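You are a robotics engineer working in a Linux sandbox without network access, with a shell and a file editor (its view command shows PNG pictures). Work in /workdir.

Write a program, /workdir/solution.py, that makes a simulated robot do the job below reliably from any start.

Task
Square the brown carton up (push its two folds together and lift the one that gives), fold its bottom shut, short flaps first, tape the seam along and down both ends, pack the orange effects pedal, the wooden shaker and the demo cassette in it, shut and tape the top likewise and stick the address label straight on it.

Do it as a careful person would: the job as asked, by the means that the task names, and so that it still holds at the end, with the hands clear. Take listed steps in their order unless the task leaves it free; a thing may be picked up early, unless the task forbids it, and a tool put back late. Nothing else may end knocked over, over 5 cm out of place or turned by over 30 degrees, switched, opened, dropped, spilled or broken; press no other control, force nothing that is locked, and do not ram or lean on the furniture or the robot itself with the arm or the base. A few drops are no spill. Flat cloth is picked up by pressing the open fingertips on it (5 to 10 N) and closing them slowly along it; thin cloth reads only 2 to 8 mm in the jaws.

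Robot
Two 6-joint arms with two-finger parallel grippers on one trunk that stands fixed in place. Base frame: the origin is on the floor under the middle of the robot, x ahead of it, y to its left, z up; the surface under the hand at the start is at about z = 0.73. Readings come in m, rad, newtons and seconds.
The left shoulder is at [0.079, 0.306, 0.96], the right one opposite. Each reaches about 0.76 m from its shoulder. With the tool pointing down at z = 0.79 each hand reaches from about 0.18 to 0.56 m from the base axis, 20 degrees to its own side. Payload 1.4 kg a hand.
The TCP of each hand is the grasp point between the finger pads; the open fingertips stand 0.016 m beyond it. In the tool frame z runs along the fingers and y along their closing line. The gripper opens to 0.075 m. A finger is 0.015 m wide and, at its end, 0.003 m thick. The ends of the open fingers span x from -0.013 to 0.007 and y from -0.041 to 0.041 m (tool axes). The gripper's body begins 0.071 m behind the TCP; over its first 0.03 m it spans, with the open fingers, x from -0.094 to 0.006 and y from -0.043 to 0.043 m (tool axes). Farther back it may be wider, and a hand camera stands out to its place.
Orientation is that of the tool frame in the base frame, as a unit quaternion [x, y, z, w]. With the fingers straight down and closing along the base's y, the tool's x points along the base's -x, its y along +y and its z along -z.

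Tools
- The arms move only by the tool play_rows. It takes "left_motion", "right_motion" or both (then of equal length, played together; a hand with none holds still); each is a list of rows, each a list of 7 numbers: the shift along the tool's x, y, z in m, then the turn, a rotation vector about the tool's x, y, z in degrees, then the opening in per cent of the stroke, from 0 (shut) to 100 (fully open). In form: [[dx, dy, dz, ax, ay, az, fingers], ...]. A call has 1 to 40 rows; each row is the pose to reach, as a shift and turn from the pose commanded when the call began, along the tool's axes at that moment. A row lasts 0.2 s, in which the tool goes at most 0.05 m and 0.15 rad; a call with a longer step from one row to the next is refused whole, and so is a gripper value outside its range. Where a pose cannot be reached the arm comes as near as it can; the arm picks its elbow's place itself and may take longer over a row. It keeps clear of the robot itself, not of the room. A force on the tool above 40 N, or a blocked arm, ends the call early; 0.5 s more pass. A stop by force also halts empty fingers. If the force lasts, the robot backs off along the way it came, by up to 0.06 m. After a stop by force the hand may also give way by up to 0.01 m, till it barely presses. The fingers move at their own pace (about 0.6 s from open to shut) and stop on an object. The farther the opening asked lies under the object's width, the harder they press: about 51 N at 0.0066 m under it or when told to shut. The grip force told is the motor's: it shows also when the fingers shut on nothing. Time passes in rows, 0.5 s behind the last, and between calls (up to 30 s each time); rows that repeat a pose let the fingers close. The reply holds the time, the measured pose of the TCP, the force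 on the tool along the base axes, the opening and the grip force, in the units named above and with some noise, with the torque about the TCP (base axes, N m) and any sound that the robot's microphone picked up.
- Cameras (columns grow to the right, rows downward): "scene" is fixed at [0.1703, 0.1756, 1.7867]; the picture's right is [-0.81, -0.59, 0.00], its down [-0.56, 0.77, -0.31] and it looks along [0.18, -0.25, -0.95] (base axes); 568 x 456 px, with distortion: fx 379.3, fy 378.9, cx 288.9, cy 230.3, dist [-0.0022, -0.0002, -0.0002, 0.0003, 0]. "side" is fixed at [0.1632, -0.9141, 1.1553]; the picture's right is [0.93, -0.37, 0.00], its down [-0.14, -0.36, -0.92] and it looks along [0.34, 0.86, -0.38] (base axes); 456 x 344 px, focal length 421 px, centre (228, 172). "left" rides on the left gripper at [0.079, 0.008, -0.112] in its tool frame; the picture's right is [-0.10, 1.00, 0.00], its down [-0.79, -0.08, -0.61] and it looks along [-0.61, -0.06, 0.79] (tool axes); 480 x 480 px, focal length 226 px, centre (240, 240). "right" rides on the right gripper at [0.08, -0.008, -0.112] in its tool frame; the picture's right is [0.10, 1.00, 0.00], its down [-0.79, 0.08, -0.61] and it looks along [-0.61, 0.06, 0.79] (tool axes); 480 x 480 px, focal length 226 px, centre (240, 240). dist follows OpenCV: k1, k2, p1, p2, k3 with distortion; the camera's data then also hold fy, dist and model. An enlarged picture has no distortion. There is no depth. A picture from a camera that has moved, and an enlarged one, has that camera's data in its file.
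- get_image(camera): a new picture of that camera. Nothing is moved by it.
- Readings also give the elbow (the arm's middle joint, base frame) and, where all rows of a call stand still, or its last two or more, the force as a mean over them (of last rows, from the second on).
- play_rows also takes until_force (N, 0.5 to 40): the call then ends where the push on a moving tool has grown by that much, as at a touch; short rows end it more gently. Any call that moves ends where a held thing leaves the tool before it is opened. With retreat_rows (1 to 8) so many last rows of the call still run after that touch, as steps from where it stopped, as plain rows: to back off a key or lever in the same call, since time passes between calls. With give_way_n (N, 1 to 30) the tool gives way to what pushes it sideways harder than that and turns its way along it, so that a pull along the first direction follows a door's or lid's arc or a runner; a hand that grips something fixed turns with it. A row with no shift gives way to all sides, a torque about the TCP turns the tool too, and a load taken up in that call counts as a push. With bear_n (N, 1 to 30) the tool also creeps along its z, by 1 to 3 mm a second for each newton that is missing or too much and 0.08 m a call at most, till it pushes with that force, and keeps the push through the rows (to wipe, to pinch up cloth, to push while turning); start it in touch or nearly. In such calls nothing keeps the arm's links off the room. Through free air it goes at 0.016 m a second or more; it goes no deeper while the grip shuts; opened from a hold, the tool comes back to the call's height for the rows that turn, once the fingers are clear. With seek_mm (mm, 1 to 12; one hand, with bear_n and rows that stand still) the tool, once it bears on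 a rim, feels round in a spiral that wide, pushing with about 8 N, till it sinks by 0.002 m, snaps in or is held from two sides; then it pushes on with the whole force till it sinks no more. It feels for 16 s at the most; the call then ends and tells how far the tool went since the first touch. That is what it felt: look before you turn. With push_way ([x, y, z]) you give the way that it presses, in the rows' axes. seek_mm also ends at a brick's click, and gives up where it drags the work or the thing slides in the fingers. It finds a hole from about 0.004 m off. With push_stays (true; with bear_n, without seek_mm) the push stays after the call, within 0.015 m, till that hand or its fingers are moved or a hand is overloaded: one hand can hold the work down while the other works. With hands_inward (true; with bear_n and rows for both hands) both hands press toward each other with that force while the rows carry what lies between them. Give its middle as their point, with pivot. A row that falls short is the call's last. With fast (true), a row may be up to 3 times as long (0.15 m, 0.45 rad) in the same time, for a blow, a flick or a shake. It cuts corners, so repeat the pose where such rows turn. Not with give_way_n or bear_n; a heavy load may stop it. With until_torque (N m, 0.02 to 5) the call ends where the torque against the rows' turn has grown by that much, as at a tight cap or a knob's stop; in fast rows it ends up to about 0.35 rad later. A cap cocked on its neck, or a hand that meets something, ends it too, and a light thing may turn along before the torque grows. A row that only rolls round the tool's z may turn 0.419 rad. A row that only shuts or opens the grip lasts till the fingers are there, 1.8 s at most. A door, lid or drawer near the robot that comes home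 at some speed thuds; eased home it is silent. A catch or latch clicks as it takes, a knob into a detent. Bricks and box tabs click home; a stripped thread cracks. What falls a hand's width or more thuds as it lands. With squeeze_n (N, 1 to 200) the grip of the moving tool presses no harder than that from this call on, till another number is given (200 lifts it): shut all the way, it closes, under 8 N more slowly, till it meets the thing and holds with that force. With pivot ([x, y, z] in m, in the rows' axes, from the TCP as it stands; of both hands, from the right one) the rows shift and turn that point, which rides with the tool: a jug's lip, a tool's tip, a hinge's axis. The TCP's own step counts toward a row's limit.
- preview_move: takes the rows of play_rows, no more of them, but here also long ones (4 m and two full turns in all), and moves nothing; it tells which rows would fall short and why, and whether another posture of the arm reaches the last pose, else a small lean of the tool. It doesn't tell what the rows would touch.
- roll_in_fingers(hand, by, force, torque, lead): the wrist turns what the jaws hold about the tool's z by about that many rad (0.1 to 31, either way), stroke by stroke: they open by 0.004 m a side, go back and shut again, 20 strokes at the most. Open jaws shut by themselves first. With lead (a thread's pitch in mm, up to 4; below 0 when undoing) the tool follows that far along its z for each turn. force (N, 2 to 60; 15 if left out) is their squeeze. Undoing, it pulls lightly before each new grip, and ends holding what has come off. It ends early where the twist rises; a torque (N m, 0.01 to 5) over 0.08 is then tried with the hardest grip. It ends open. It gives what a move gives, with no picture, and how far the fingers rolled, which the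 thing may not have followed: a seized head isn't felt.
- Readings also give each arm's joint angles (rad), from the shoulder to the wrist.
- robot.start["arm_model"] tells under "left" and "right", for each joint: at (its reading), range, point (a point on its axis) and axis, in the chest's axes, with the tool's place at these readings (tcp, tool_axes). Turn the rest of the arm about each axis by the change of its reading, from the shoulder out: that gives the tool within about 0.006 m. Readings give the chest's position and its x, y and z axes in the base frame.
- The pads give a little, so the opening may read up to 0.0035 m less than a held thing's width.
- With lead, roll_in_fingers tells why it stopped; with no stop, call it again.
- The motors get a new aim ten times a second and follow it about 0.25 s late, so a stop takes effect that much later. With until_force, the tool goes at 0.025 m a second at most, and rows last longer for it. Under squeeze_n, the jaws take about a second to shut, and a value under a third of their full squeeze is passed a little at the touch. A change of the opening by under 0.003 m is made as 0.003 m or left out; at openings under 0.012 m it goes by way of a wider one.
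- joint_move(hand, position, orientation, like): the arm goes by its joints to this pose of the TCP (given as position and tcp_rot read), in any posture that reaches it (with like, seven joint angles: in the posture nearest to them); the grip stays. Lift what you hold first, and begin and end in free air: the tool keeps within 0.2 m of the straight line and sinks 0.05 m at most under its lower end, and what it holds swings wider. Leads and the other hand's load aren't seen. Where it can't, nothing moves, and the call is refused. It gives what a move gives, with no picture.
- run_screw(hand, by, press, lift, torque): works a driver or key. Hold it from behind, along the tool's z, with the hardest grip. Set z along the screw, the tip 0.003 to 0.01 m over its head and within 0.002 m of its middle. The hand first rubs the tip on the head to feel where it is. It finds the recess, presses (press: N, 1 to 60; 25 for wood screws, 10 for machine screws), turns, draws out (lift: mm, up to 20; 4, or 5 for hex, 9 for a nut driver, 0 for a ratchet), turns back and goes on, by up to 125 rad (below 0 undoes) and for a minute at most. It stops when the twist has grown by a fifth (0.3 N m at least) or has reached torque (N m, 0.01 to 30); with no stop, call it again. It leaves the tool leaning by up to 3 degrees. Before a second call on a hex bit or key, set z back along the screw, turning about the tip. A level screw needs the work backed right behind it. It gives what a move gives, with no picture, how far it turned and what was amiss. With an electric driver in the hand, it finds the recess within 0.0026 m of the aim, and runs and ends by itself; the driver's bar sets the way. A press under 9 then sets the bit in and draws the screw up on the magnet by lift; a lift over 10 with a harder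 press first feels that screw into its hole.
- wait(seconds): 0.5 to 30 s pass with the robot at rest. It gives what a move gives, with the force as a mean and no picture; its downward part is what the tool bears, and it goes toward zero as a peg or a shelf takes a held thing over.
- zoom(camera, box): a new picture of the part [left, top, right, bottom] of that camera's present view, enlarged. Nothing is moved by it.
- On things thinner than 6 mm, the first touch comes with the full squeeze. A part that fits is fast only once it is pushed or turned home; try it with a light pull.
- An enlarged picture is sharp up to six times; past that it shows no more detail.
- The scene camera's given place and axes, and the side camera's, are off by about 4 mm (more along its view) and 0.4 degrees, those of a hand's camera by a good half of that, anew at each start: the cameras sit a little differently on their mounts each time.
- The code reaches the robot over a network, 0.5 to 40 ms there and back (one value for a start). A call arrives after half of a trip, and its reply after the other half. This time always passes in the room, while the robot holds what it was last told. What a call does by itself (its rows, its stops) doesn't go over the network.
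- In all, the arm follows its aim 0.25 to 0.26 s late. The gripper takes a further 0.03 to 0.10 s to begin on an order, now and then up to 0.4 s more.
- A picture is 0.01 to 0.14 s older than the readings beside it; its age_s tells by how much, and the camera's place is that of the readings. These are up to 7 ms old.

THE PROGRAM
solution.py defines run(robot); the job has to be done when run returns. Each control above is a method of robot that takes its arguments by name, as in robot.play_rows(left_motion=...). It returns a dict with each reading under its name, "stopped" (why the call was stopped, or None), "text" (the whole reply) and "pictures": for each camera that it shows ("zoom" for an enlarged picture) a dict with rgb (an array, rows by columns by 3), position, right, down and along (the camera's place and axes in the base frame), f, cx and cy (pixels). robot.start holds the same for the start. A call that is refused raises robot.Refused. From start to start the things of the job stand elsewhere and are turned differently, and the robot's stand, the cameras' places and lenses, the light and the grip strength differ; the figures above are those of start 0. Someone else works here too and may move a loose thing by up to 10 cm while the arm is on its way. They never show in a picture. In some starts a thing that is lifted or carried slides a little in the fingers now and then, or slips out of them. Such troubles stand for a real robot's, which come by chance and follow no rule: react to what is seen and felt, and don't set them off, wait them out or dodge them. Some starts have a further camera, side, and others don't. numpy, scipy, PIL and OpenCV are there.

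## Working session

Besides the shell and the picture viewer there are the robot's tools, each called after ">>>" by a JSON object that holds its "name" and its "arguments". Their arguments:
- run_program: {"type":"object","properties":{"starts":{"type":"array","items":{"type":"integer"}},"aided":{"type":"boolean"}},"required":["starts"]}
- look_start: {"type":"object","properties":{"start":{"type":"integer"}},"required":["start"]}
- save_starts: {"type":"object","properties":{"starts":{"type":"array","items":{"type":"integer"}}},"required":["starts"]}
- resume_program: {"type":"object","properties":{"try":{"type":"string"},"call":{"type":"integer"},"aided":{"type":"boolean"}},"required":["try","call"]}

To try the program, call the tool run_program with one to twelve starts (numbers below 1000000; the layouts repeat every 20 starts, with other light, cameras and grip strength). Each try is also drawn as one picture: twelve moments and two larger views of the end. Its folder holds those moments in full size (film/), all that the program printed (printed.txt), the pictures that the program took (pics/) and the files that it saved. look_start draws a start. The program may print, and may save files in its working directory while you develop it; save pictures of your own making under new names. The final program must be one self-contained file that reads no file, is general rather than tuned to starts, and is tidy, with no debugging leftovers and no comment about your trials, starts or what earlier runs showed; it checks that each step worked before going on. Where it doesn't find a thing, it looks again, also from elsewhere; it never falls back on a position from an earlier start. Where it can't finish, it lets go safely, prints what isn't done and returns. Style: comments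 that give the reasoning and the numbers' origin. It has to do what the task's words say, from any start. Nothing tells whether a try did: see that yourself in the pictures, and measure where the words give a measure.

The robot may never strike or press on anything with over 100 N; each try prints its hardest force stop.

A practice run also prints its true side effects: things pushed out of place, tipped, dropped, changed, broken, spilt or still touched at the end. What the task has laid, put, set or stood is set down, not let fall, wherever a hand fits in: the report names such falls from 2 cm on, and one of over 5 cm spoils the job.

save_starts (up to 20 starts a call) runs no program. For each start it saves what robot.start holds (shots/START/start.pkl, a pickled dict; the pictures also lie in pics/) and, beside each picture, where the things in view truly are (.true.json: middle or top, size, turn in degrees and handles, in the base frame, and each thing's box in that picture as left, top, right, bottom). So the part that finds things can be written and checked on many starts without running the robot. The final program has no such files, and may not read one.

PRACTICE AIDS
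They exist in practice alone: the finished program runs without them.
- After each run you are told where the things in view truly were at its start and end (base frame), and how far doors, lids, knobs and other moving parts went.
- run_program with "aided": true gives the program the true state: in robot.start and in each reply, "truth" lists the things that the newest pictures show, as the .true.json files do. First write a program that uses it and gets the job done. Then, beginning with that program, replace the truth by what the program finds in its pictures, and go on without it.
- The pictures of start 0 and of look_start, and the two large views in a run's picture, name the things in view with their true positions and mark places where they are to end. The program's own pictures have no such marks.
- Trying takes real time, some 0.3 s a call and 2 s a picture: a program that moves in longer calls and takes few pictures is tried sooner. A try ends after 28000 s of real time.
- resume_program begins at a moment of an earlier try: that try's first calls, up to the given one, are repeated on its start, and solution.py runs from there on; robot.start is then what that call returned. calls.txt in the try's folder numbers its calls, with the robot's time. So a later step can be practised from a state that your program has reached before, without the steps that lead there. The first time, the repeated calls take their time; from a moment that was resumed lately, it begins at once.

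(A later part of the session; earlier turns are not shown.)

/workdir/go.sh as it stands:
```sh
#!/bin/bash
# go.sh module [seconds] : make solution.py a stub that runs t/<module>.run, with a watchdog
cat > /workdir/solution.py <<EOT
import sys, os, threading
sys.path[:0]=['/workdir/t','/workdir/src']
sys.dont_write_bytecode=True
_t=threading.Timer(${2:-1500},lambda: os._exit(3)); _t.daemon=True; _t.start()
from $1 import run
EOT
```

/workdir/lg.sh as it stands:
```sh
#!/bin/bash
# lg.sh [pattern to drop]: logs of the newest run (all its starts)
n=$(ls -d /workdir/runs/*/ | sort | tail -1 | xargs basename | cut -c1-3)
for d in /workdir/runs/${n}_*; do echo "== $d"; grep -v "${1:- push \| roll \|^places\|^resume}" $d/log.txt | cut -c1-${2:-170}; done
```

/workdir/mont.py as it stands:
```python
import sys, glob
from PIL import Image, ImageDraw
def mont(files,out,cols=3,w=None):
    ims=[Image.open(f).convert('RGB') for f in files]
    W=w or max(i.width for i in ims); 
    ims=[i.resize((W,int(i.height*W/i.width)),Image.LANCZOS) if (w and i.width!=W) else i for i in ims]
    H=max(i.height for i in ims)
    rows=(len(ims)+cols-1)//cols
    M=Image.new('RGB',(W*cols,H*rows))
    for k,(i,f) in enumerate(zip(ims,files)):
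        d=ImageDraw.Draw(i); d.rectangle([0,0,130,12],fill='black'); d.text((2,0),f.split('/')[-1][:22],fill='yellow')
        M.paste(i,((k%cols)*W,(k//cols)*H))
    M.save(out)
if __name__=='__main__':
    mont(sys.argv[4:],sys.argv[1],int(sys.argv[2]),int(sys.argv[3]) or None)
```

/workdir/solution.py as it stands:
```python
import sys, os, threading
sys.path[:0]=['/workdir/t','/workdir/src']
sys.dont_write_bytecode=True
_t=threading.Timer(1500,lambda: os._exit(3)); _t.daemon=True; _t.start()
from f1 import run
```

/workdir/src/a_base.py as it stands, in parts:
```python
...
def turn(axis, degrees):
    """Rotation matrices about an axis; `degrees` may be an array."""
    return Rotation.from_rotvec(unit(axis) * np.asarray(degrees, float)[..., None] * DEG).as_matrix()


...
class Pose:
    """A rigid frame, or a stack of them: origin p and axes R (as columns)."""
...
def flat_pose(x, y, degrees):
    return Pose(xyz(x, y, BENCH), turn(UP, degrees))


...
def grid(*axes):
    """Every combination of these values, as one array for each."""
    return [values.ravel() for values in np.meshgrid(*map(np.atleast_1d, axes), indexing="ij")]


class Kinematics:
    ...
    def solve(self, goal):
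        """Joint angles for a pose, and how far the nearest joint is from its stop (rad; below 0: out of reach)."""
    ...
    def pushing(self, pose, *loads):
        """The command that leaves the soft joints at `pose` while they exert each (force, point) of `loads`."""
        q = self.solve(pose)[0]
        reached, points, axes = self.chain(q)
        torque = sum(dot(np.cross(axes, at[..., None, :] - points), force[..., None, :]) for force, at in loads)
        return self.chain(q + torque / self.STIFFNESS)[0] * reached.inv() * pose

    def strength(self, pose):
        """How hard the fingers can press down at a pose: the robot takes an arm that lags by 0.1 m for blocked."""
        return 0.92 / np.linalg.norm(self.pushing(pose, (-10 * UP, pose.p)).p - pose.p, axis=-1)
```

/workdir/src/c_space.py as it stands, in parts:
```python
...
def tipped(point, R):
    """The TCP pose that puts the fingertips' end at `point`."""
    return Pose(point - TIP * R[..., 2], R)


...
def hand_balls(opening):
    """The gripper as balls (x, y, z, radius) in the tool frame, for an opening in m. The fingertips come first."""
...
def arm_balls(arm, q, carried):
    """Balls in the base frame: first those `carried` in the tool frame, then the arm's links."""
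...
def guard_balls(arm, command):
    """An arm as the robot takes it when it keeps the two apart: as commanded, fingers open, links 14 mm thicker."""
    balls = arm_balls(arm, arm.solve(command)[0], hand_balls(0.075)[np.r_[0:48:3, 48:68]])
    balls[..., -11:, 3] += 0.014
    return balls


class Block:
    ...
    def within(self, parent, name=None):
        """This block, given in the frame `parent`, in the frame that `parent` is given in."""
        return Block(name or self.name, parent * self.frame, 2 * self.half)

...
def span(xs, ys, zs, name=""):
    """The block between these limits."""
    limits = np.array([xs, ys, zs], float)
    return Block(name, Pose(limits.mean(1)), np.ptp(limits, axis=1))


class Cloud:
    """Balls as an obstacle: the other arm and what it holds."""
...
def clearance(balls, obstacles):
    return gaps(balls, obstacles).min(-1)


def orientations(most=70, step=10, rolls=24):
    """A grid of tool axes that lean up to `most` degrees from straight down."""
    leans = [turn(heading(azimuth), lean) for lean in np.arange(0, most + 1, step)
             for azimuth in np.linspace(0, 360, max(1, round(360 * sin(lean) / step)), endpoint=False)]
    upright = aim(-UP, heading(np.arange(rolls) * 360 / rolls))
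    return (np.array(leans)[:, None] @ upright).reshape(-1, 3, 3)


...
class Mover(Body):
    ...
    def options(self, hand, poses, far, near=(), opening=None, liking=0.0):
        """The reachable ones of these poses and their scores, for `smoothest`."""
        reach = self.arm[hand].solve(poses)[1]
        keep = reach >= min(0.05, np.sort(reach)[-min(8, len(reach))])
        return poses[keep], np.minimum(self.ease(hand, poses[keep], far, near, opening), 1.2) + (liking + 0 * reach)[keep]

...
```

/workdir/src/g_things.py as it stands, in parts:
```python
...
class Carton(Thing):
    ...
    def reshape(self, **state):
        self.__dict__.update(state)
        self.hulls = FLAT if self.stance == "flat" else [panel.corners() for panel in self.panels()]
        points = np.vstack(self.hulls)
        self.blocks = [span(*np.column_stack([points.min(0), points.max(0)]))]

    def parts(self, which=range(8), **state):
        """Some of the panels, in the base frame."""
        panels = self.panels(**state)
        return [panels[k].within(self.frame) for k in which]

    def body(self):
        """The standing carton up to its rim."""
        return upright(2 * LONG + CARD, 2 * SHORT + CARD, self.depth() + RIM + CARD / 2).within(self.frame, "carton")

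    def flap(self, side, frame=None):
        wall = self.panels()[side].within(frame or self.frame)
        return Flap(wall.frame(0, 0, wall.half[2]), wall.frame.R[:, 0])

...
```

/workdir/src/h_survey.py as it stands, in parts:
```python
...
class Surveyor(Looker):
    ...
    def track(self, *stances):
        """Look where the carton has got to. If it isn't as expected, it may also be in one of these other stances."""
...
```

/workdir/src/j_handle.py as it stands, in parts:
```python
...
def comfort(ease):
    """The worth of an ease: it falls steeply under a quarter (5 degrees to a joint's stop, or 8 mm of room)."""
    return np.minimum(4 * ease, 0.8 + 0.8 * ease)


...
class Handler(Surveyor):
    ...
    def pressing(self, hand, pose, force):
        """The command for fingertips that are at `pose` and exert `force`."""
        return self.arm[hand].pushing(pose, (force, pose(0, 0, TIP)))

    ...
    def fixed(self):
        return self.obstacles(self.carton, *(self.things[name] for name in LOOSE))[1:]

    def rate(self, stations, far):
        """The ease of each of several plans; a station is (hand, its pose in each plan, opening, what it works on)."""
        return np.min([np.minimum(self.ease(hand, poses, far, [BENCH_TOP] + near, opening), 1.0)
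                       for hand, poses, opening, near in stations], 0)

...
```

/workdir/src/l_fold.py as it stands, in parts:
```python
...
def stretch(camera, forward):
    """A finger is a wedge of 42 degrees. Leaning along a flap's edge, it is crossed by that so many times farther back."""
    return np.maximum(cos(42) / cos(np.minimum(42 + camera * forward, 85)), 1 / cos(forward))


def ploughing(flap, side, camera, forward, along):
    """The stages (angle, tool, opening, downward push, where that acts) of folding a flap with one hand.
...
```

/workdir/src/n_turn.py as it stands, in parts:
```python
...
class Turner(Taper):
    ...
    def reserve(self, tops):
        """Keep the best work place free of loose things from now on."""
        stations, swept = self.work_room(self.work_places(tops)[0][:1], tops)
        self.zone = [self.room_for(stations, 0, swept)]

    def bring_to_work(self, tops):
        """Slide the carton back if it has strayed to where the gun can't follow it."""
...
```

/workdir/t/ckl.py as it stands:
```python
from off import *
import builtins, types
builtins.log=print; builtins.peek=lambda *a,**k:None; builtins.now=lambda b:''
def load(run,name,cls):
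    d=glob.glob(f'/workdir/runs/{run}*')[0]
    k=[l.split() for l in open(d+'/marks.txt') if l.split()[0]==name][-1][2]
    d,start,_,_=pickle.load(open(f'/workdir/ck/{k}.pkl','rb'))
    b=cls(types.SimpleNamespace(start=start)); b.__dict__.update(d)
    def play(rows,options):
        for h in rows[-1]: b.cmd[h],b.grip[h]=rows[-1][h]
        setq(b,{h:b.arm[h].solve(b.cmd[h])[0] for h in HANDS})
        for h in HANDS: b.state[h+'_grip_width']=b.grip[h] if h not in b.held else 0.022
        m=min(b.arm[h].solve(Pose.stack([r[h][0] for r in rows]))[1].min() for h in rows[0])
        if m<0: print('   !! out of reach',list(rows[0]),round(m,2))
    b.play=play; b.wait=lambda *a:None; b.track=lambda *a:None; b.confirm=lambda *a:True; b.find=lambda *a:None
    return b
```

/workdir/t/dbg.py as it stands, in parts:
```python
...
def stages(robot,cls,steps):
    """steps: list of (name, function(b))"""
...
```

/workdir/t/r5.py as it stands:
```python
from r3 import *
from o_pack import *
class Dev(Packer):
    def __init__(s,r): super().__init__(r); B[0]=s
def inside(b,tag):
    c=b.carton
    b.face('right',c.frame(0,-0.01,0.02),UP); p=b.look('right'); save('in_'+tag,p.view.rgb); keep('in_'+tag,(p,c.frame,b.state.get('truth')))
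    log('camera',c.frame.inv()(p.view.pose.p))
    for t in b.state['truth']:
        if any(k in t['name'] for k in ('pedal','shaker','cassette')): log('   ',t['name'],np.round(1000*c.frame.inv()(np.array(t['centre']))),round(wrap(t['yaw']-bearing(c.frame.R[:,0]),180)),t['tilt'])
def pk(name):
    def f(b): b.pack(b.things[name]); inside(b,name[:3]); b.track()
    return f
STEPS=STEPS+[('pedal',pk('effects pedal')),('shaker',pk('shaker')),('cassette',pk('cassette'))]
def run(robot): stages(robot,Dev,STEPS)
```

View /workdir/v/a.png

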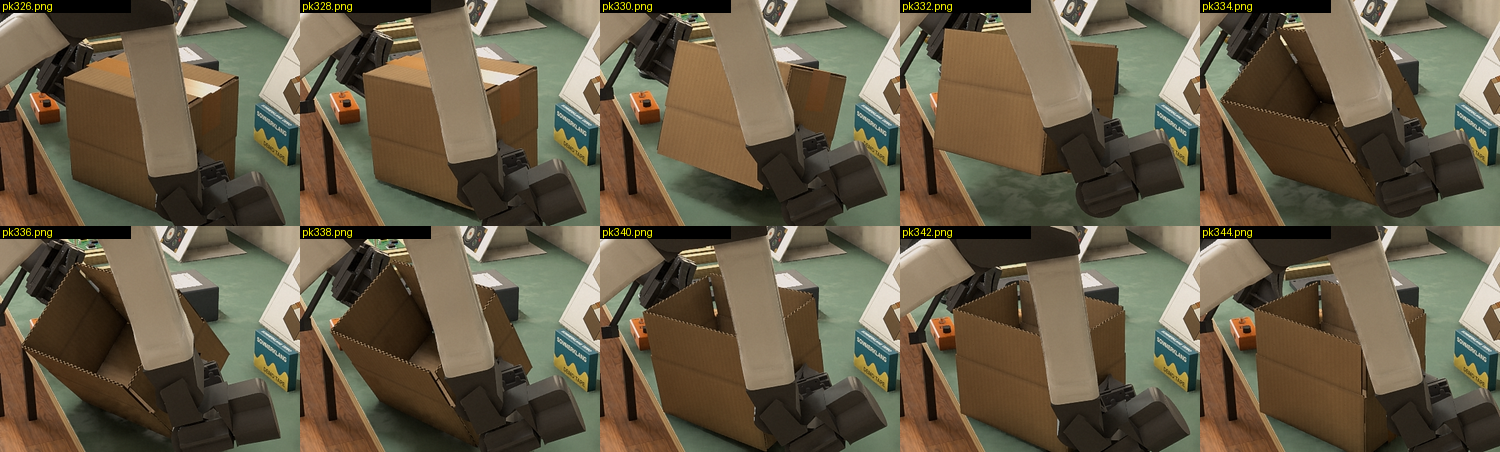

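```bash
cd /workdir
cat > t/p12.py <<'P'
from ckl import *
from o_pack import *
b=load('082','tape',Packer)
c=b.carton; h='right'; arm=b.arm[h]
print(np.round(arm.low,2),np.round(arm.high,2))
for pl in ((0.436,-0.161,-58),(0.45,-0.2,-57),(0.42,-0.15,-62),(0.48,-0.25,-54),(0.42,-0.22,-60)):
  frame=flat_pose(*pl); c.frame=frame; u=frame.R[:,0]
  for point in (vec(0,-0.025,0.09),vec(0,-0.025,0.155)):
   for most in (60,70):
    wall = span((-0.108, 0.108), (-0.165, 0.115), (-0.05, 0.3)).within(frame)
    axes = frame.R @ turn(vec(0, 1, 0), 90) @ orientations(most,5)
    P,s=b.options(h, tipped(frame(point) + 0.108 * u, axes), [BENCH_TOP], [wall], 0.0)
    k=s.argmax(); q,m=arm.solve(P[k]); balls=arm_balls(arm,q,hand_balls(0))
    print(pl,point[2],most,round(s[k],2),'z',np.round(P[k].R[:,2]@frame.R,2),'x',np.round(P[k].R[:,0]@frame.R,2),'q',np.round(q,2),round(m,2),'bench',np.round(clearance(balls,[BENCH_TOP]),3))
P
cd t; timeout 200 python3 p12.py
```

```text
[-2.58 -1.54  0.03 -1.54  0.03 -2.06] [3.02 2.06 3.05 1.54 3.11 2.06]
(0.436, -0.161, -58) 0.09 60 1.12 z [-0.71  0.58 -0.41] x [-0.07  0.52  0.85] q [-0.38  1.06  1.45  1.14  0.47  1.43] 0.39 bench 0.036
(0.436, -0.161, -58) 0.09 70 1.12 z [-0.71  0.58 -0.41] x [-0.07  0.52  0.85] q [-0.38  1.06  1.45  1.14  0.47  1.43] 0.39 bench 0.036
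(0.436, -0.161, -58) 0.155 60 1.11 z [-0.64  0.64 -0.41] x [-0.41  0.16  0.9 ] q [-0.37  0.87  1.51  1.08  0.43  1.1 ] 0.4 bench 0.1
(0.436, -0.161, -58) 0.155 70 1.11 z [-0.64  0.64 -0.41] x [-0.41  0.16  0.9 ] q [-0.37  0.87  1.51  1.08  0.43  1.1 ] 0.4 bench 0.1
(0.45, -0.2, -57) 0.09 60 0.88 z [-0.64  0.69 -0.34] x [-0.15  0.32  0.94] q [-0.46  1.18  1.29  1.22  0.38  1.17] 0.32 bench 0.026
(0.45, -0.2, -57) 0.09 70 0.88 z [-0.64  0.69 -0.34] x [-0.15  0.32  0.94] q [-0.46  1.18  1.29  1.22  0.38  1.17] 0.32 bench 0.026
(0.45, -0.2, -57) 0.155 60 0.86 z [-0.57  0.6  -0.56] x [-0.38  0.4   0.83] q [-0.43  0.88  1.36  1.2   0.6   1.28] 0.33 bench 0.1
(0.45, -0.2, -57) 0.155 70 0.86 z [-0.57  0.6  -0.56] x [-0.38  0.4   0.83] q [-0.43  0.88  1.36  1.2   0.6   1.28] 0.33 bench 0.1
(0.42, -0.15, -62) 0.09 60 1.2 z [-0.71  0.39 -0.59] x [-0.32  0.57  0.76] q [-0.34  0.92  1.55  1.1   0.68  1.45] 0.44 bench 0.059
(0.42, -0.15, -62) 0.09 70 1.2 z [-0.71  0.39 -0.59] x [-0.32  0.57  0.76] q [-0.34  0.92  1.55  1.1   0.68  1.45] 0.44 bench 0.059
(0.42, -0.15, -62) 0.155 60 1.2 z [-0.71  0.52 -0.48] x [-0.15  0.55  0.82] q [-0.37  0.75  1.67  1.12  0.52  1.53] 0.42 bench 0.1
(0.42, -0.15, -62) 0.155 70 1.2 z [-0.71  0.52 -0.48] x [-0.15  0.55  0.82] q [-0.37  0.75  1.67  1.12  0.52  1.53] 0.42 bench 0.1
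(0.48, -0.25, -54) 0.09 60 0.57 z [-0.5   0.8  -0.34] x [-0.34  0.18  0.92] q [-0.52  1.28  1.04  1.19  0.36  1.05] 0.32 bench 0.027
(0.48, -0.25, -54) 0.09 70 0.57 z [-0.5   0.8  -0.34] x [-0.34  0.18  0.92] q [-0.52  1.28  1.04  1.19  0.36  1.05] 0.32 bench 0.027
(0.48, -0.25, -54) 0.155 60 0.57 z [-0.5   0.8  -0.34] x [-0.34  0.18  0.92] q [-0.52  1.13  1.06  1.32  0.36  1.05] 0.22 bench 0.092
(0.48, -0.25, -54) 0.155 70 0.57 z [-0.5   0.8  -0.34] x [-0.34  0.18  0.92] q [-0.52  1.13  1.06  1.32  0.36  1.05] 0.22 bench 0.092
(0.42, -0.22, -60) 0.09 60 0.84 z [-0.64  0.64 -0.41] x [-0.23  0.35  0.91] q [-0.54  1.06  1.46  1.16  0.48  1.1 ] 0.37 bench 0.035
(0.42, -0.22, -60) 0.09 70 0.84 z [-0.64  0.64 -0.41] x [-0.23  0.35  0.91] q [-0.54  1.06  1.46  1.16  0.48  1.1 ] 0.37 bench 0.035
(0.42, -0.22, -60) 0.155 60 0.86 z [-0.57  0.6  -0.56] x [-0.38  0.4   0.83] q [-0.52  0.78  1.55  1.16  0.61  1.22] 0.37 bench 0.1
(0.42, -0.22, -60) 0.155 70 0.86 z [-0.57  0.6  -0.56] x [-0.38  0.4   0.83] q [-0.52  0.78  1.55  1.16  0.61  1.22] 0.37 bench 0.1
```

```bash
cd /workdir; cat > t/f2.py <<'P'
from f1 import *
def after(b):
    c=b.carton; c.frame=c.frame*Pose((0,-0.03,0)); c.reshape(sealed=True,flaps=np.zeros(4)); b.track(); b.reserve((T2,)); b.bring_to_work((T2,))
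S=S+[('after',after)]+STEPS[-3:]+[('short2',short),('long2',long),('bring2',lambda b:b.bring_to_work((T2,)))]
def run(robot): stages(robot,Dev,S)
P
./go.sh f2
```

```text
(no output)
```

>>> {"name": "resume_program", "arguments": {"try": "084_start5", "call": 345, "aided": true}}

```text
start 5: the program ran to its end; ended at 864 s after 222 calls; force stops 0; side effects: none; picture: runs/085_start5/film.png
truly, at the start (base frame, m): brown carton middle [0.475, -0.085, 0.732], turned -90.0 degrees; orange effects pedal middle [0.336, 0.144, 0.749], turned 178.0 degrees; brown carton inside top [0.43, -0.085, 0.808], turned -90.0 degrees; wooden shaker middle [0.465, 0.149, 0.748], turned -112.0 degrees; demo cassette middle [0.665, -0.16, 0.765], turned -88.0 degrees; address label middle [0.6, 0.155, 0.805], turned -90.0 degrees; woofer middle [0.415, 0.465, 0.759], turned -90.0 degrees; brass thumb nut middle [0.395, 0.563, 0.737], turned -90.0 degrees; brown carton front bottom flap middle [0.386, -0.085, 0.732], turned to 0.0 degrees (shut 90.0, open 0.0); brown carton left bottom flap middle [0.39, -0.055, 0.738], turned to 0.0 degrees (shut 90.0, open 0.0); brown carton back bottom flap middle [0.386, -0.235, 0.741], turned to 0.0 degrees (shut 90.0, open 0.0); woofer ring middle [0.415, 0.345, 0.735], turned -90.0 degrees; brown carton right bottom flap middle [0.39, -0.265, 0.734], turned to -0.0 degrees (shut 90.0, open 0.0); brown carton left wall middle [0.475, -0.055, 0.738], turned to 2.0 degrees (shut 90.0, open 0.0); brown carton back wall middle [0.475, -0.235, 0.741], turned to 178.0 degrees (shut 90.0, open 0.0); brown carton right wall middle [0.475, -0.265, 0.734], turned to 2.0 degrees (shut 90.0, open 0.0)
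truly, at the end (base frame, m): brown carton middle [0.531, -0.132, 0.782], turned -65.0 degrees; orange effects pedal middle [0.471, -0.208, 0.757], turned 118.0 degrees; wooden shaker middle [0.433, -0.136, 0.755], turned 118.0 degrees; demo cassette middle [0.46, -0.16, 0.768], turned 28.0 degrees; address label middle [0.6, 0.155, 0.805], turned -90.0 degrees; woofer ring middle [0.415, 0.345, 0.735], turned -90.0 degrees; woofer middle [0.415, 0.465, 0.759], turned -90.0 degrees; grey baffle middle [0.59, 0.338, 0.741], turned 0.0 degrees; label feeder middle [0.626, 0.155, 0.767], turned -90.0 degrees; brass thumb nut middle [0.395, 0.563, 0.737], turned -90.0 degrees; plywood frame middle [0.59, 0.485, 0.742], turned 0.0 degrees; brown carton back top flap middle [0.392, -0.2, 0.871], turned to -1.4 degrees (shut 90.0, open 0.0); brown carton left wall middle [0.417, -0.068, 0.782], turned to 88.6 degrees (shut 90.0, open 0.0); brown carton left top flap middle [0.433, -0.102, 0.839], turned to 75.2 degrees (shut 90.0, open 0.0)
truly, parts that move: brown carton front bottom flap turns from 90 (shut) to 0 (open) degrees: 0 at the start, 0 to 90.2 on the way, 90 at the end; brown carton left bottom flap turns from 90 (shut) to 0 (open) degrees: 0 at the start, 0 to 90 on the way, 89.7 at the end; brown carton back bottom flap turns from 90 (shut) to 0 (open) degrees: 0 at the start, 0 to 90.3 on the way, 90 at the end; brown carton right bottom flap turns from 90 (shut) to 0 (open) degrees: -0 at the start, -0 to 90 on the way, 89.7 at the end; brown carton left wall turns from 90 (shut) to 0 (open) degrees: 2 at the start, 2 to 88.6 on the way, 88.6 at the end; brown carton back wall turns from 90 (shut) to 0 (open) degrees: 178 at the start, 91.4 to 178 on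 the way, 91.4 at the end; brown carton right wall turns from 90 (shut) to 0 (open) degrees: 2 at the start, 2 to 88.6 on the way, 88.6 at the end; brown carton front top flap turns from 90 (shut) to 0 (open) degrees: 1.5 at the start, 1.3 to 5.8 on the way, 1.4 at the end
```

```bash
cd /workdir; ./lg.sh '^xx' 220
```

```text
== /workdir/runs/085_start5
resume /workdir/ck/545.20_1.1560_1.0377.pkl 545.20_1.1563_1.0380
[347 t=549] track 0.97 [  0.41   -0.179 -60.288] 89 [0. 0. 0. 0.] | true th=88 bbf=90 fbf=90 lbf=90 rbf=90 [0.478, -0.142, 0.782] -61 90 err [-0. -1.  1.] 0.7
places [  0.44  -0.16 -54.  ] [1.43 1.2 ]
places [  0.41   -0.179 -60.288] [0.99 0.99]
places [  0.44  -0.16 -54.  ] [1.43 1.2 ]
MARK after call 348 t=557 real 13
confirm effects pedal 0.68 [-1.7  3.4  0.4]
[358 t=576] taken effects pedal right 0.0396 [ 0.28  0.   -0.96]
stow effects pedal -5 0.224 0.59 [0.21 0.28 0.35 0.41 0.48 0.59]
resync right 0.015 0.03
release [ 37. -39.  49.] [ 0.3 -0.3 -1.3] 0.0396
camera [-0.0036 -0.0622  0.348 ]
    orange effects pedal [ 36. -13.  27.] 1 0
    wooden shaker [-258.  210.   18.] -52 0
    demo cassette [109. 231.  35.] -28 0
[373 t=604] track 0.97 [  0.403  -0.174 -61.141] 89 [0. 0. 0. 0.] | true th=88 bbf=90 [0.472, -0.137, 0.782] -62 90 err [-1. -2.  1.] 0.9
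MARK pedal call 374 t=606 real 30
shift shaker left 3.79 [  0.4636   0.1487 157.9518] [ 0.4   0.12 60.  ]
confirm shaker 0.99 [ 1.2  1.  -0.1]
[383 t=618] taken shaker left 0.0353 [-0.5   0.   -0.87]
confirm shaker 0.95 [ 0.   3.9 -1.2]
[400 t=646] taken shaker right 0.0353 [ 0.22  0.   -0.98]
stow shaker -5 0.224 0.68 [0.24 0.31 0.38 0.44 0.52 0.63]
release [-36. -38.  49.] [ 0.4  0.4 -1.2] 0.0353
camera [-0.0035 -0.0607  0.3497]
    orange effects pedal [45. -9. 27.] 2 0
    wooden shaker [-37. -11.  25.] 2 0
    demo cassette [114. 236.  35.] -27 0
[415 t=672] track 0.97 [  0.403  -0.173 -61.126] 89 [0. 0. 0. 0.] | true th=88 bbf=90 rbf=90 [0.472, -0.137, 0.782] -62 90 err [-1. -1.  1.] 0.9
MARK shaker call 416 t=674 real 44
confirm cassette 0.83 [ 4.3 -0.5 -0.7]
[425 t=689] taken cassette right 0.0162 [ 0.09 -0.5  -0.86]
stow cassette -10 0.243 0.74 [0.26 0.32 0.38 0.44 0.5  0.62]
release [ -2. -39.  50.] [0.2 0.8 0.1] 0.0162
camera [-0.0015 -0.0604  0.3513]
    orange effects pedal [45. -9. 27.] 2 0
    wooden shaker [-36. -11.  25.] 2 0
    demo cassette [-2.  3. 39.] -88 0
[438 t=713] track 0.95 [  0.403  -0.174 -61.141] 89 [0. 0. 0. 0.] | true th=88 bbf=90 rbf=90 [0.472, -0.137, 0.782] -62 90 err [-1. -1.  1.] 0.9
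MARK cassette call 439 t=715 real 26
arrange 12 0.69 1.35 [1.0, 0.73, 0.69, 0.7, 0.74, 0.69]
fold 1 right [-1.0, 0.0, -0.04]
[449 t=727] peek fold 55 4 [-0.  0.  5.] [ 0.3 -1.1  3.7] th=88 bbf=90 fbf=90 lbf=90 rbf=90 rtf=50 [0.472, -0.137, 0.782] -62 90
[457 t=738] track 0.95 [  0.403  -0.171 -61.172] 89 [ 0. 90.  0.  0.] | true th=88 bbf=90 rbf=90 rtf=52 [0.472, -0.135, 0.782] -62 90 err [-1. -1.  1.] 0.8
arrange 59 0.58 1.26 [1.0, 0.6, 0.58, 0.91, 0.87, 0.69]
fold 0 right [1.0, 0.0, 0.04]
[467 t=750] peek fold 55 4 [-2.  5.  5.] [-0.9  0.   2.5] th=88 bbf=90 fbf=90 lbf=90 rbf=90 ltf=48 rtf=52 [0.472, -0.135, 0.782] -62 90
[469 t=752] peek fold 55 6 [ 3.  5. -3.] [0.4 0.  3.8] th=88 bbf=90 fbf=90 lbf=90 rbf=90 ltf=55 rtf=52 [0.472, -0.135, 0.782] -62 90
[475 t=760]   !! stopped in row 2 (right hand): the held thing left the tool; the commanded pose is now the measured one
[477 t=761] peek fold 165.0 3 [ 6.  8. 17.] [ 0.3  0.3 12.4] th=88 bbf=90 fbf=90 lbf=90 rbf=90 ltf=137 rtf=52 [0.472, -0.14, 0.782] -64 90
[484 t=770] track 0.95 [  0.402  -0.174 -62.89 ] 89 [90. 90.  0.  0.] | true th=88 bbf=90 rbf=90 ltf=75 rtf=52 [0.472, -0.14, 0.782] -64 90 err [-1. -1.  1.] 1.1
MARK short2 call 485 t=772 real 47
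arrange 63 0.92 1.53 [1.0, 1.0, 0.92, 1.0, 1.0, 1.0]
fold 2 left [-1.0, 50.0, -0.08]
[490 t=780] peek fold 0 7 [ -7.  -4. -13.] [-0.6 -0.4  5.6] th=88 bbf=90 fbf=90 lbf=90 rbf=90 ltf=75 rtf=52 [0.472, -0.14, 0.782] -64 90
[492 t=782] peek fold 12 14 [-10. -13. -14.] [-0.6 -4.8 12.1] th=88 bbf=90 fbf=90 lbf=90 rbf=90 btf=2 ltf=75 rtf=52 [0.474, -0.14, 0.782] -65 90
[494 t=783] peek fold 25 12 [-11. -19.  -8.] [-1.1 -5.2 10.8] th=88 bbf=90 fbf=90 lbf=90 rbf=90 btf=2 ltf=75 rtf=52 [0.481, -0.142, 0.782] -67 90
[496 t=784] peek fold 40 8 [ -6. -18.   2.] [-3.2 -4.   9.6] th=88 bbf=90 fbf=90 lbf=90 rbf=90 btf=2 ltf=75 rtf=52 [0.499, -0.146, 0.782] -70 90
[498 t=785] peek fold 40 10 [ -7. -18.   1.] [-1.1 -4.5 10.3] th=88 bbf=90 fbf=90 lbf=90 rbf=90 btf=2 ltf=75 rtf=52 [0.499, -0.146, 0.782] -70 90
[500 t=786] peek fold 40 12 [ -7. -18.   1.] [-2.3 -5.4 13.3] th=88 bbf=90 fbf=90 lbf=90 rbf=90 btf=2 ltf=75 rtf=52 [0.499, -0.146, 0.782] -70 90
[502 t=788] peek fold 55 7 [ -2. -20.  15.] [-2.1 -4.  10.3] th=88 bbf=90 fbf=90 lbf=90 rbf=90 btf=2 ltf=75 rtf=52 [0.512, -0.15, 0.782] -72 90
[504 t=789] peek fold 55 9 [ -2. -20.  14.] [-3.5 -4.4 12.3] th=88 bbf=90 fbf=90 lbf=90 rbf=90 btf=2 ltf=75 rtf=52 [0.512, -0.15, 0.782] -72 90
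[506 t=790] peek fold 55 11 [ -2. -20.  13.] [-3.6 -3.7 15.3] th=88 bbf=90 fbf=90 lbf=90 rbf=90 btf=2 ltf=75 rtf=52 [0.512, -0.15, 0.782] -72 90
[508 t=791] peek fold 68 8 [  7. -12.  19.] [-3.6 -4.1 12.4] th=88 bbf=90 fbf=90 lbf=90 rbf=90 btf=2 ltf=75 rtf=52 [0.526, -0.158, 0.782] -75 90
[510 t=792] peek fold 68 10 [  6. -12.  18.] [-3.6 -3.6 15.6] th=88 bbf=90 fbf=90 lbf=90 rbf=90 btf=2 ltf=75 rtf=52 [0.526, -0.158, 0.782] -75 90
[512 t=793] peek fold 68 12 [  4. -13.  15.] [-4.  -5.2 16.1] th=88 bbf=90 fbf=90 lbf=90 rbf=90 btf=2 ltf=75 rtf=52 [0.526, -0.158, 0.782] -75 90
[514 t=795] peek fold 80 7 [-33.  -2. -38.] [-0.2  0.1  1.1] th=88 bbf=90 fbf=90 lbf=90 rbf=90 ltf=75 rtf=52 [0.532, -0.161, 0.782] -77 90
[516 t=796] peek fold 91 9 [-52.  -7. -54.] [ 0.  -0.3  0.2] th=88 bbf=90 fbf=90 lbf=90 rbf=90 ltf=75 rtf=52 [0.532, -0.161, 0.782] -77 90
done True
[521 t=805] track 0.95 [  0.456  -0.179 -76.154] 89 [90. 90. 50.  0.] | true th=88 bbf=90 rbf=90 ltf=75 rtf=52 [0.533, -0.161, 0.782] -77 90 err [-3. -1.  1.] 0.8
arrange 8 0.39 1.12 [1.0, 1.0, 0.57, 0.39, 0.44, 0.44]
fold 3 right [-1.0, -20.0, 0.08000000000000003]
[526 t=814] peek fold 0 7 [-1. -2. -7.] [0.  1.3 7.5] th=88 bbf=90 fbf=90 lbf=90 ltf=75 rtf=52 [0.533, -0.161, 0.782] -77 90
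[528 t=816] peek fold 12 14 [-2.  5. -8.] [ 0.3  4.8 12.6] th=88 bbf=90 fbf=90 lbf=90 ftf=6 ltf=75 rtf=52 [0.532, -0.161, 0.782] -76 90
[530 t=817] peek fold 25 12 [-6.  9. -2.] [-0.1  4.7 11.4] th=89 bbf=90 fbf=90 lbf=90 ftf=6 ltf=75 rtf=52 [0.524, -0.159, 0.782] -74 90
[532 t=818] peek fold 25 14 [-6.  9. -3.] [-0.1  3.7 13.1] th=89 bbf=90 fbf=90 lbf=90 ftf=6 ltf=75 rtf=52 [0.524, -0.159, 0.782] -74 90
[534 t=819] peek fold 25 15 [-5.  9. -3.] [ 0.   4.  12.3] th=89 bbf=90 fbf=90 lbf=90 ftf=6 ltf=75 rtf=52 [0.524, -0.159, 0.782] -74 90
[536 t=820] peek fold 40 8 [-8. 14.  9.] [-0.9  4.4  8.9] th=89 bbf=90 fbf=90 lbf=90 ftf=6 ltf=76 rtf=52 [0.514, -0.158, 0.782] -71 90
[538 t=821] peek fold 40 10 [-8. 14.  8.] [-0.1  5.  10.9] th=89 bbf=90 fbf=90 lbf=90 ftf=6 ltf=76 rtf=52 [0.514, -0.158, 0.782] -71 90
[540 t=822] peek fold 40 12 [-8. 13.  7.] [ 0.5  5.7 11.6] th=89 bbf=90 fbf=90 lbf=90 ftf=6 ltf=76 rtf=52 [0.514, -0.158, 0.782] -71 90
[542 t=824] peek fold 55 7 [-8. 24. 22.] [0.5 5.  9.3] th=89 bbf=90 fbf=90 lbf=90 ftf=6 ltf=76 rtf=52 [0.51, -0.158, 0.782] -70 90
[544 t=824] peek fold 55 9 [-9. 23. 22.] [ 1.2  4.5 11.3] th=89 bbf=90 fbf=90 lbf=90 ftf=6 ltf=76 rtf=52 [0.51, -0.158, 0.782] -70 90
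[546 t=826] peek fold 55 11 [-9. 23. 22.] [ 0.9  6.1 12.2] th=89 bbf=90 fbf=90 lbf=90 ftf=6 ltf=76 rtf=52 [0.51, -0.158, 0.782] -70 90
done False
[549 t=832] track 0.86 [  0.44   -0.183 -68.468] 89 [90. 90. 50. 50.] | true th=89 bbf=90 rbf=90 ltf=75 rtf=52 [0.509, -0.158, 0.782] -70 90 err [3. 2. 1.] 1.5
[552 t=836] track 0.84 [  0.441  -0.182 -67.911] 85 [90. 90. 50. 50.] | true th=89 rbf=90 rtf=52 [0.509, -0.158, 0.782] -70 90 err [ 5. -1.  1.] 2.1
MARK long2 call 553 t=838 real 56
places [  0.441  -0.182 -67.911] [-1.3 -1.3]
places [  0.44  -0.16 -54.  ] [1.43 1.28]
arrange 17 1.0 1.6 [1.0, 1.0, 1.0, 1.0]
drag [  0.4408  -0.1818 -67.9107] [  0.44  -0.16 -54.  ] 3 1 0
[563 t=857] track 0.74 [  0.44  -0.16 -54.  ] 85 [90. 90. 50. 50.] | true th=89 bbf=90 rbf=90 ltf=75 rtf=52 [0.531, -0.132, 0.782] -65 90 err [-25.  12.   1.] 11.0
[566 t=864] track 0.75 [  0.462  -0.161 -63.397] 85 [90. 90. 50. 50.] | true th=89 ltf=75 [0.531, -0.132, 0.782] -65 90 err [ 2. -1.  1.] 1.6
('after',after)]+STEPS[-3:]+[('short2',short),('long2',long),('bring2',lambda b:b.bring_to_work((T2,)))]
                                                                                         ~~~~~~~~~~~~~~~^^^^^^^
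  File "/workdir/src/n_turn.py", line 54, in bring_to_work
    self.drag(frames, worth)
    ~~~~~~~~~^^^^^^^^^^^^^^^
  File "/workdir/src/l_fold.py", line 134, in drag
    self.track()
    ~~~~~~~~~~^^
  File "/workdir/src/h_survey.py", line 111, in track
    raise Failed("the carton does not lie or stand as it should")
a_base.Failed: the carton does not lie or stand as it should

[567 t=864] peek failed th=89 ltf=75 [0.531, -0.132, 0.782] -65 90
```

```bash
cd /workdir; sed -n '441,486p' runs/085_start5/calls.txt | cut -c1-150; python3 mont.py v/a.png 3 480 runs/085_start5/in_eff.png runs/085_start5/in_sha.png runs/085_start5/in_cas.png runs/085_start5/pk449.png runs/085_start5/pk477.png runs/085_start5/pk490.png
```

```text
441 719.3 s play_rows
442 720.5 s play_rows
443 721.6 s play_rows
444 722.9 s play_rows
445 723.9 s play_rows
446 724.8 s play_rows
447 725.7 s play_rows
448 726.7 s play_rows
449 726.7 s zoom
450 728.1 s play_rows
451 729.6 s play_rows
452 731.2 s play_rows
453 732.3 s play_rows
454 733.3 s play_rows
455 735.8 s play_rows
456 738.2 s play_rows
457 738.2 s zoom
458 739.8 s play_rows
459 743.1 s play_rows
460 744.3 s play_rows
461 745.4 s play_rows
462 746.8 s play_rows
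463 747.7 s play_rows
464 748.6 s play_rows
465 749.5 s play_rows
466 750.5 s play_rows
467 750.5 s zoom
468 751.5 s play_rows
469 751.6 s zoom
470 753.0 s play_rows
471 754.5 s play_rows
472 756.1 s play_rows
473 757.2 s play_rows
474 758.1 s play_rows
475 759.7 s play_rows
476 761.2 s play_rows
477 761.2 s zoom
478 762.5 s play_rows
479 763.8 s play_rows
480 765.0 s play_rows
481 765.9 s play_rows
482 768.1 s play_rows
483 770.4 s play_rows
484 770.5 s zoom
485 772.0 s wait
486 773.6 s play_rows
```

View /workdir/v/a.png

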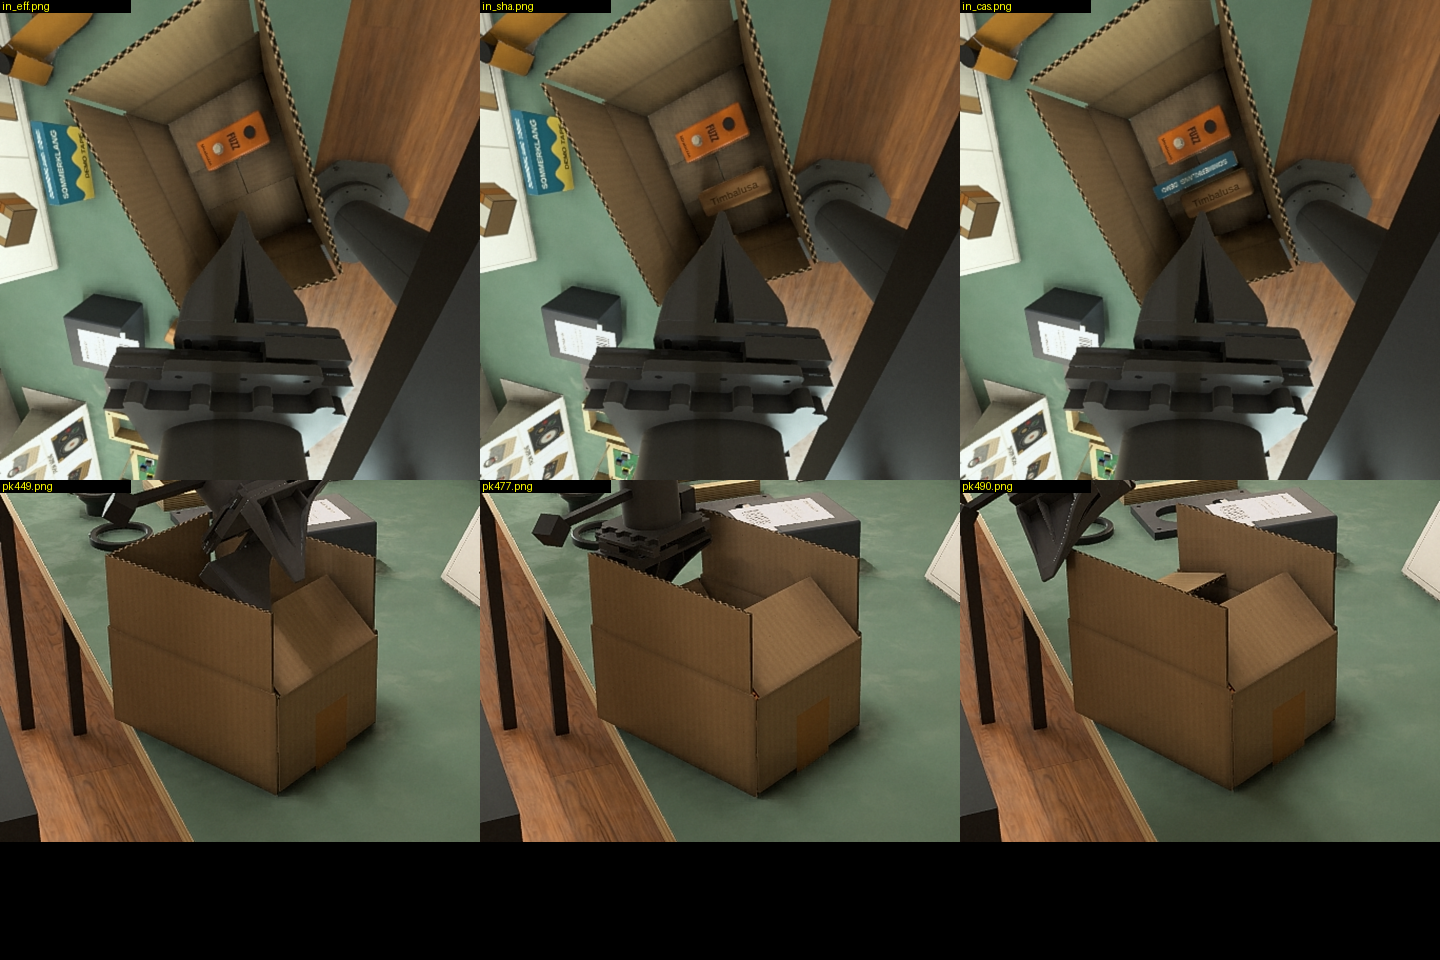

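```bash
cd /workdir
cat > t/p13.py <<'P'
from ckl import *
from o_pack import *
b=load('085','cassette',Packer)
c=b.carton
for sealed in (True,False):
 for pl in ((0.403,-0.174,-61),(0.44,-0.16,-54),(0.45,-0.2,-57),(0.48,-0.25,-54),(0.42,-0.22,-62)):
  c.frame=flat_pose(*pl); c.reshape(sealed=sealed,flaps=vec(90,90,0,0))
  for s,L in ((0,3),(0,2),(1,2),(1,3)):
    hh,hp=HANDS[s],HANDS[1-s]
    styles = grid((-1, 1), np.arange(-60, 61, 10), np.arange(-0.08, 0.081, 0.02)); styles = np.array(styles)[:, stretch(*styles[:2]) < 2.1]
    others = c.parts([9 - L]) + [c.body()]
    stages = ploughing(c.flap(L), L, *styles)
    st=[(hp, stages[i][1], 0.0, others) for i in (0, 3, 4, 5, 7)]
    ease=b.rate(st,b.fixed()); strength=b.arm[hp].strength(stages[1][1])
    w=comfort(ease)-0.5*stretch(*styles[:2])+0.25*np.minimum(strength-14,0)
    top=2*c.body().half[2]
    tips=c.frame(xyz((2*s-1)*0.065,0.04*(5-2*L),top-0.008))
    sweep=[p for a in (0,30,60,90) for p in c.parts([4+L],flaps=np.full(4,a))]+c.parts([9-L])
    P,sc=b.options(hh,tipped(tips,orientations(75)),b.fixed(),sweep+[c.body()],0.0)
    keep=np.argsort(-sc)[:150]; P,sc=P[keep],sc[keep]
    G=guard_balls(b.arm[hh],b.pressing(hh,P,-3*UP))
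    best=(-9,)
    for k in np.argsort(-w)[:40]:
        O=np.vstack([guard_balls(b.arm[hp],b.arm[hp].pushing(stages[i][1][k],(-stages[i][3]*UP,stages[i][4][k]))) for i in (0,1,3,5,7)])
        e=np.minimum(sc,clearance(G,[Cloud('',O)])/0.03); j=e.argmax()
        tot=w[k]+comfort(min(e[j],1))
        if tot>best[0]: best=(round(tot,2),'plough',round(ease[k],2),round(strength[k]),styles[:,k],'hold',round(e[j],2),np.round(P[j].R[:,2]@c.frame.R,1))
    print(sealed,pl,(s,L),'alone',round(w.max(),2),*best)
P
cd t; timeout 500 python3 p13.py
```

```text
True (0.403, -0.174, -61) (0, 3) alone 0.59 1.8 plough 0.61 16 [ 1.   20.   -0.08] hold 0.63 [ 0.4 -0.2 -0.9]
True (0.403, -0.174, -61) (0, 2) alone -4.25 -3.91 plough -1.03 22 [ 1.   20.    0.08] hold 0.25 [ 0.6 -0.2 -0.8]
True (0.403, -0.174, -61) (1, 2) alone 0.59 2.01 plough 0.92 13 [-1.   50.   -0.08] hold 0.77 [ 0.3  0.2 -0.9]
True (0.403, -0.174, -61) (1, 3) alone 0.28 1.63 plough 0.2 15 [  1.   -20.     0.08] hold 0.68 [-0.3 -0.2 -0.9]
True (0.44, -0.16, -54) (0, 3) alone 0.47 1.59 plough 0.25 14 [ 1.   10.   -0.08] hold 0.59 [ 0.5 -0.1 -0.9]
True (0.44, -0.16, -54) (0, 2) alone -4.2 -4.46 plough -0.94 21 [-1.   50.    0.08] hold 0.02 [ 0.8 -0.1 -0.6]
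True (0.44, -0.16, -54) (1, 2) alone 0.44 1.8 plough 0.37 14 [-1.   40.   -0.08] hold 0.69 [ 0.   0.2 -1. ]
True (0.44, -0.16, -54) (1, 3) alone 0.28 1.5 plough 0.2 14 [  1.   -30.     0.08] hold 0.6 [-0.  -0.2 -1. ]
True (0.45, -0.2, -57) (0, 3) alone 0.47 1.58 plough 0.57 15 [ 1.   20.    0.02] hold 0.4 [ 0.6  0.2 -0.8]
True (0.45, -0.2, -57) (0, 2) alone -3.09 -3.46 plough -0.68 22 [-1.   50.    0.08] hold 0.02 [ 0.7 -0.3 -0.6]
True (0.45, -0.2, -57) (1, 2) alone 0.33 1.71 plough 0.37 13 [-1.   40.   -0.08] hold 0.77 [ 0.   0.2 -1. ]
True (0.45, -0.2, -57) (1, 3) alone 0.21 1.38 plough 0.19 14 [  1.   -20.     0.08] hold 0.47 [ 0.   0.2 -1. ]
True (0.48, -0.25, -54) (0, 3) alone 0.47 1.33 plough 0.22 14 [ 1. 10.  0.] hold 0.34 [ 0.6  0.2 -0.8]
True (0.48, -0.25, -54) (0, 2) alone 0.08 -0.09 plough 0.11 21 [-1.   50.    0.08] hold 0.07 [ 0.7  0.4 -0.6]
True (0.48, -0.25, -54) (1, 2) alone -0.22 1.13 plough 0.37 11 [-1.   40.   -0.08] hold 0.69 [ 0.   0.2 -1. ]
True (0.48, -0.25, -54) (1, 3) alone -0.34 0.94 plough 0.36 11 [  1.   -40.     0.08] hold 0.6 [ 0.1 -0.1 -1. ]
True (0.42, -0.22, -62) (0, 3) alone 0.57 1.74 plough 0.57 17 [ 1.   20.   -0.04] hold 0.59 [ 0.6 -0.2 -0.8]
True (0.42, -0.22, -62) (0, 2) alone -2.9 -2.72 plough -0.53 23 [-1.   50.    0.08] hold 0.05 [ 0.7  0.3 -0.6]
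True (0.42, -0.22, -62) (1, 2) alone 0.39 1.78 plough 0.37 14 [-1.   40.   -0.08] hold 0.74 [-0.   0.2 -1. ]
True (0.42, -0.22, -62) (1, 3) alone 0.25 1.49 plough 0.2 14 [  1.   -20.     0.08] hold 0.55 [-0.3 -0.2 -0.9]
False (0.403, -0.174, -61) (0, 3) alone 0.52 1.65 plough 0.24 14 [ 1.   10.   -0.08] hold 0.63 [ 0.4 -0.2 -0.9]
False (0.403, -0.174, -61) (0, 2) alone -6.19 -6.64 plough -1.3 22 [-1.   60.    0.08] hold -0.11 [ 0.7  0.3 -0.6]
False (0.403, -0.174, -61) (1, 2) alone 0.57 1.98 plough 0.92 13 [-1.   50.   -0.08] hold 0.76 [-0.   0.2 -1. ]
False (0.403, -0.174, -61) (1, 3) alone 0.28 1.46 plough 0.2 15 [  1.   -20.     0.08] hold 0.48 [-0.   0.2 -1. ]
False (0.44, -0.16, -54) (0, 3) alone 0.3 0.81 plough 0.13 13 [ 1. 10.  0.] hold 0.35 [ 0.6  0.2 -0.8]
False (0.44, -0.16, -54) (0, 2) alone -5.37 -5.02 plough -1.09 21 [-1.   60.    0.08] hold 0.09 [ 0.7 -0.3 -0.6]
False (0.44, -0.16, -54) (1, 2) alone 0.44 1.8 plough 0.37 14 [-1.   40.   -0.08] hold 0.69 [ 0.   0.2 -1. ]
False (0.44, -0.16, -54) (1, 3) alone 0.28 1.38 plough 0.2 14 [  1.   -30.     0.08] hold 0.46 [ 0.   0.2 -1. ]
False (0.45, -0.2, -57) (0, 3) alone 0.26 0.86 plough 0.18 12 [ 1.    0.   -0.04] hold 0.4 [ 0.6  0.2 -0.8]
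False (0.45, -0.2, -57) (0, 2) alone -4.9 -4.55 plough -0.97 21 [-1.   60.    0.08] hold 0.09 [ 0.7 -0.3 -0.6]
False (0.45, -0.2, -57) (1, 2) alone 0.33 1.74 plough 0.37 14 [-1.   40.   -0.08] hold 0.77 [ 0.   0.2 -1. ]
False (0.45, -0.2, -57) (1, 3) alone 0.0 1.18 plough 0.2 13 [  1.   -30.     0.08] hold 0.47 [ 0.   0.2 -1. ]
False (0.48, -0.25, -54) (0, 3) alone 0.26 0.6 plough 0.18 11 [  1.   -10.    -0.06] hold 0.33 [ 0.6  0.2 -0.8]
False (0.48, -0.25, -54) (0, 2) alone -1.47 -2.99 plough -0.12 21 [-1.   60.    0.04] hold -0.38 [ 0.9 -0.1 -0.5]
False (0.48, -0.25, -54) (1, 2) alone -0.17 1.1 plough 0.92 10 [-1.   50.   -0.08] hold 0.63 [ 0.3  0.1 -0.9]
False (0.48, -0.25, -54) (1, 3) alone -0.3 0.87 plough 0.36 11 [  1.   -40.     0.08] hold 0.46 [ 0.   0.2 -1. ]
False (0.42, -0.22, -62) (0, 3) alone 0.55 1.41 plough 0.21 15 [ 1.   10.   -0.04] hold 0.45 [ 0.6 -0.1 -0.8]
False (0.42, -0.22, -62) (0, 2) alone -4.9 -4.45 plough -0.97 23 [-1.   60.    0.08] hold 0.11 [ 0.7  0.3 -0.6]
False (0.42, -0.22, -62) (1, 2) alone 0.41 1.8 plough 0.37 14 [-1.   40.   -0.08] hold 0.74 [-0.   0.2 -1. ]
False (0.42, -0.22, -62) (1, 3) alone -0.06 1.11 plough 0.2 13 [  1.   -30.     0.08] hold 0.47 [-0.   0.2 -1. ]
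```

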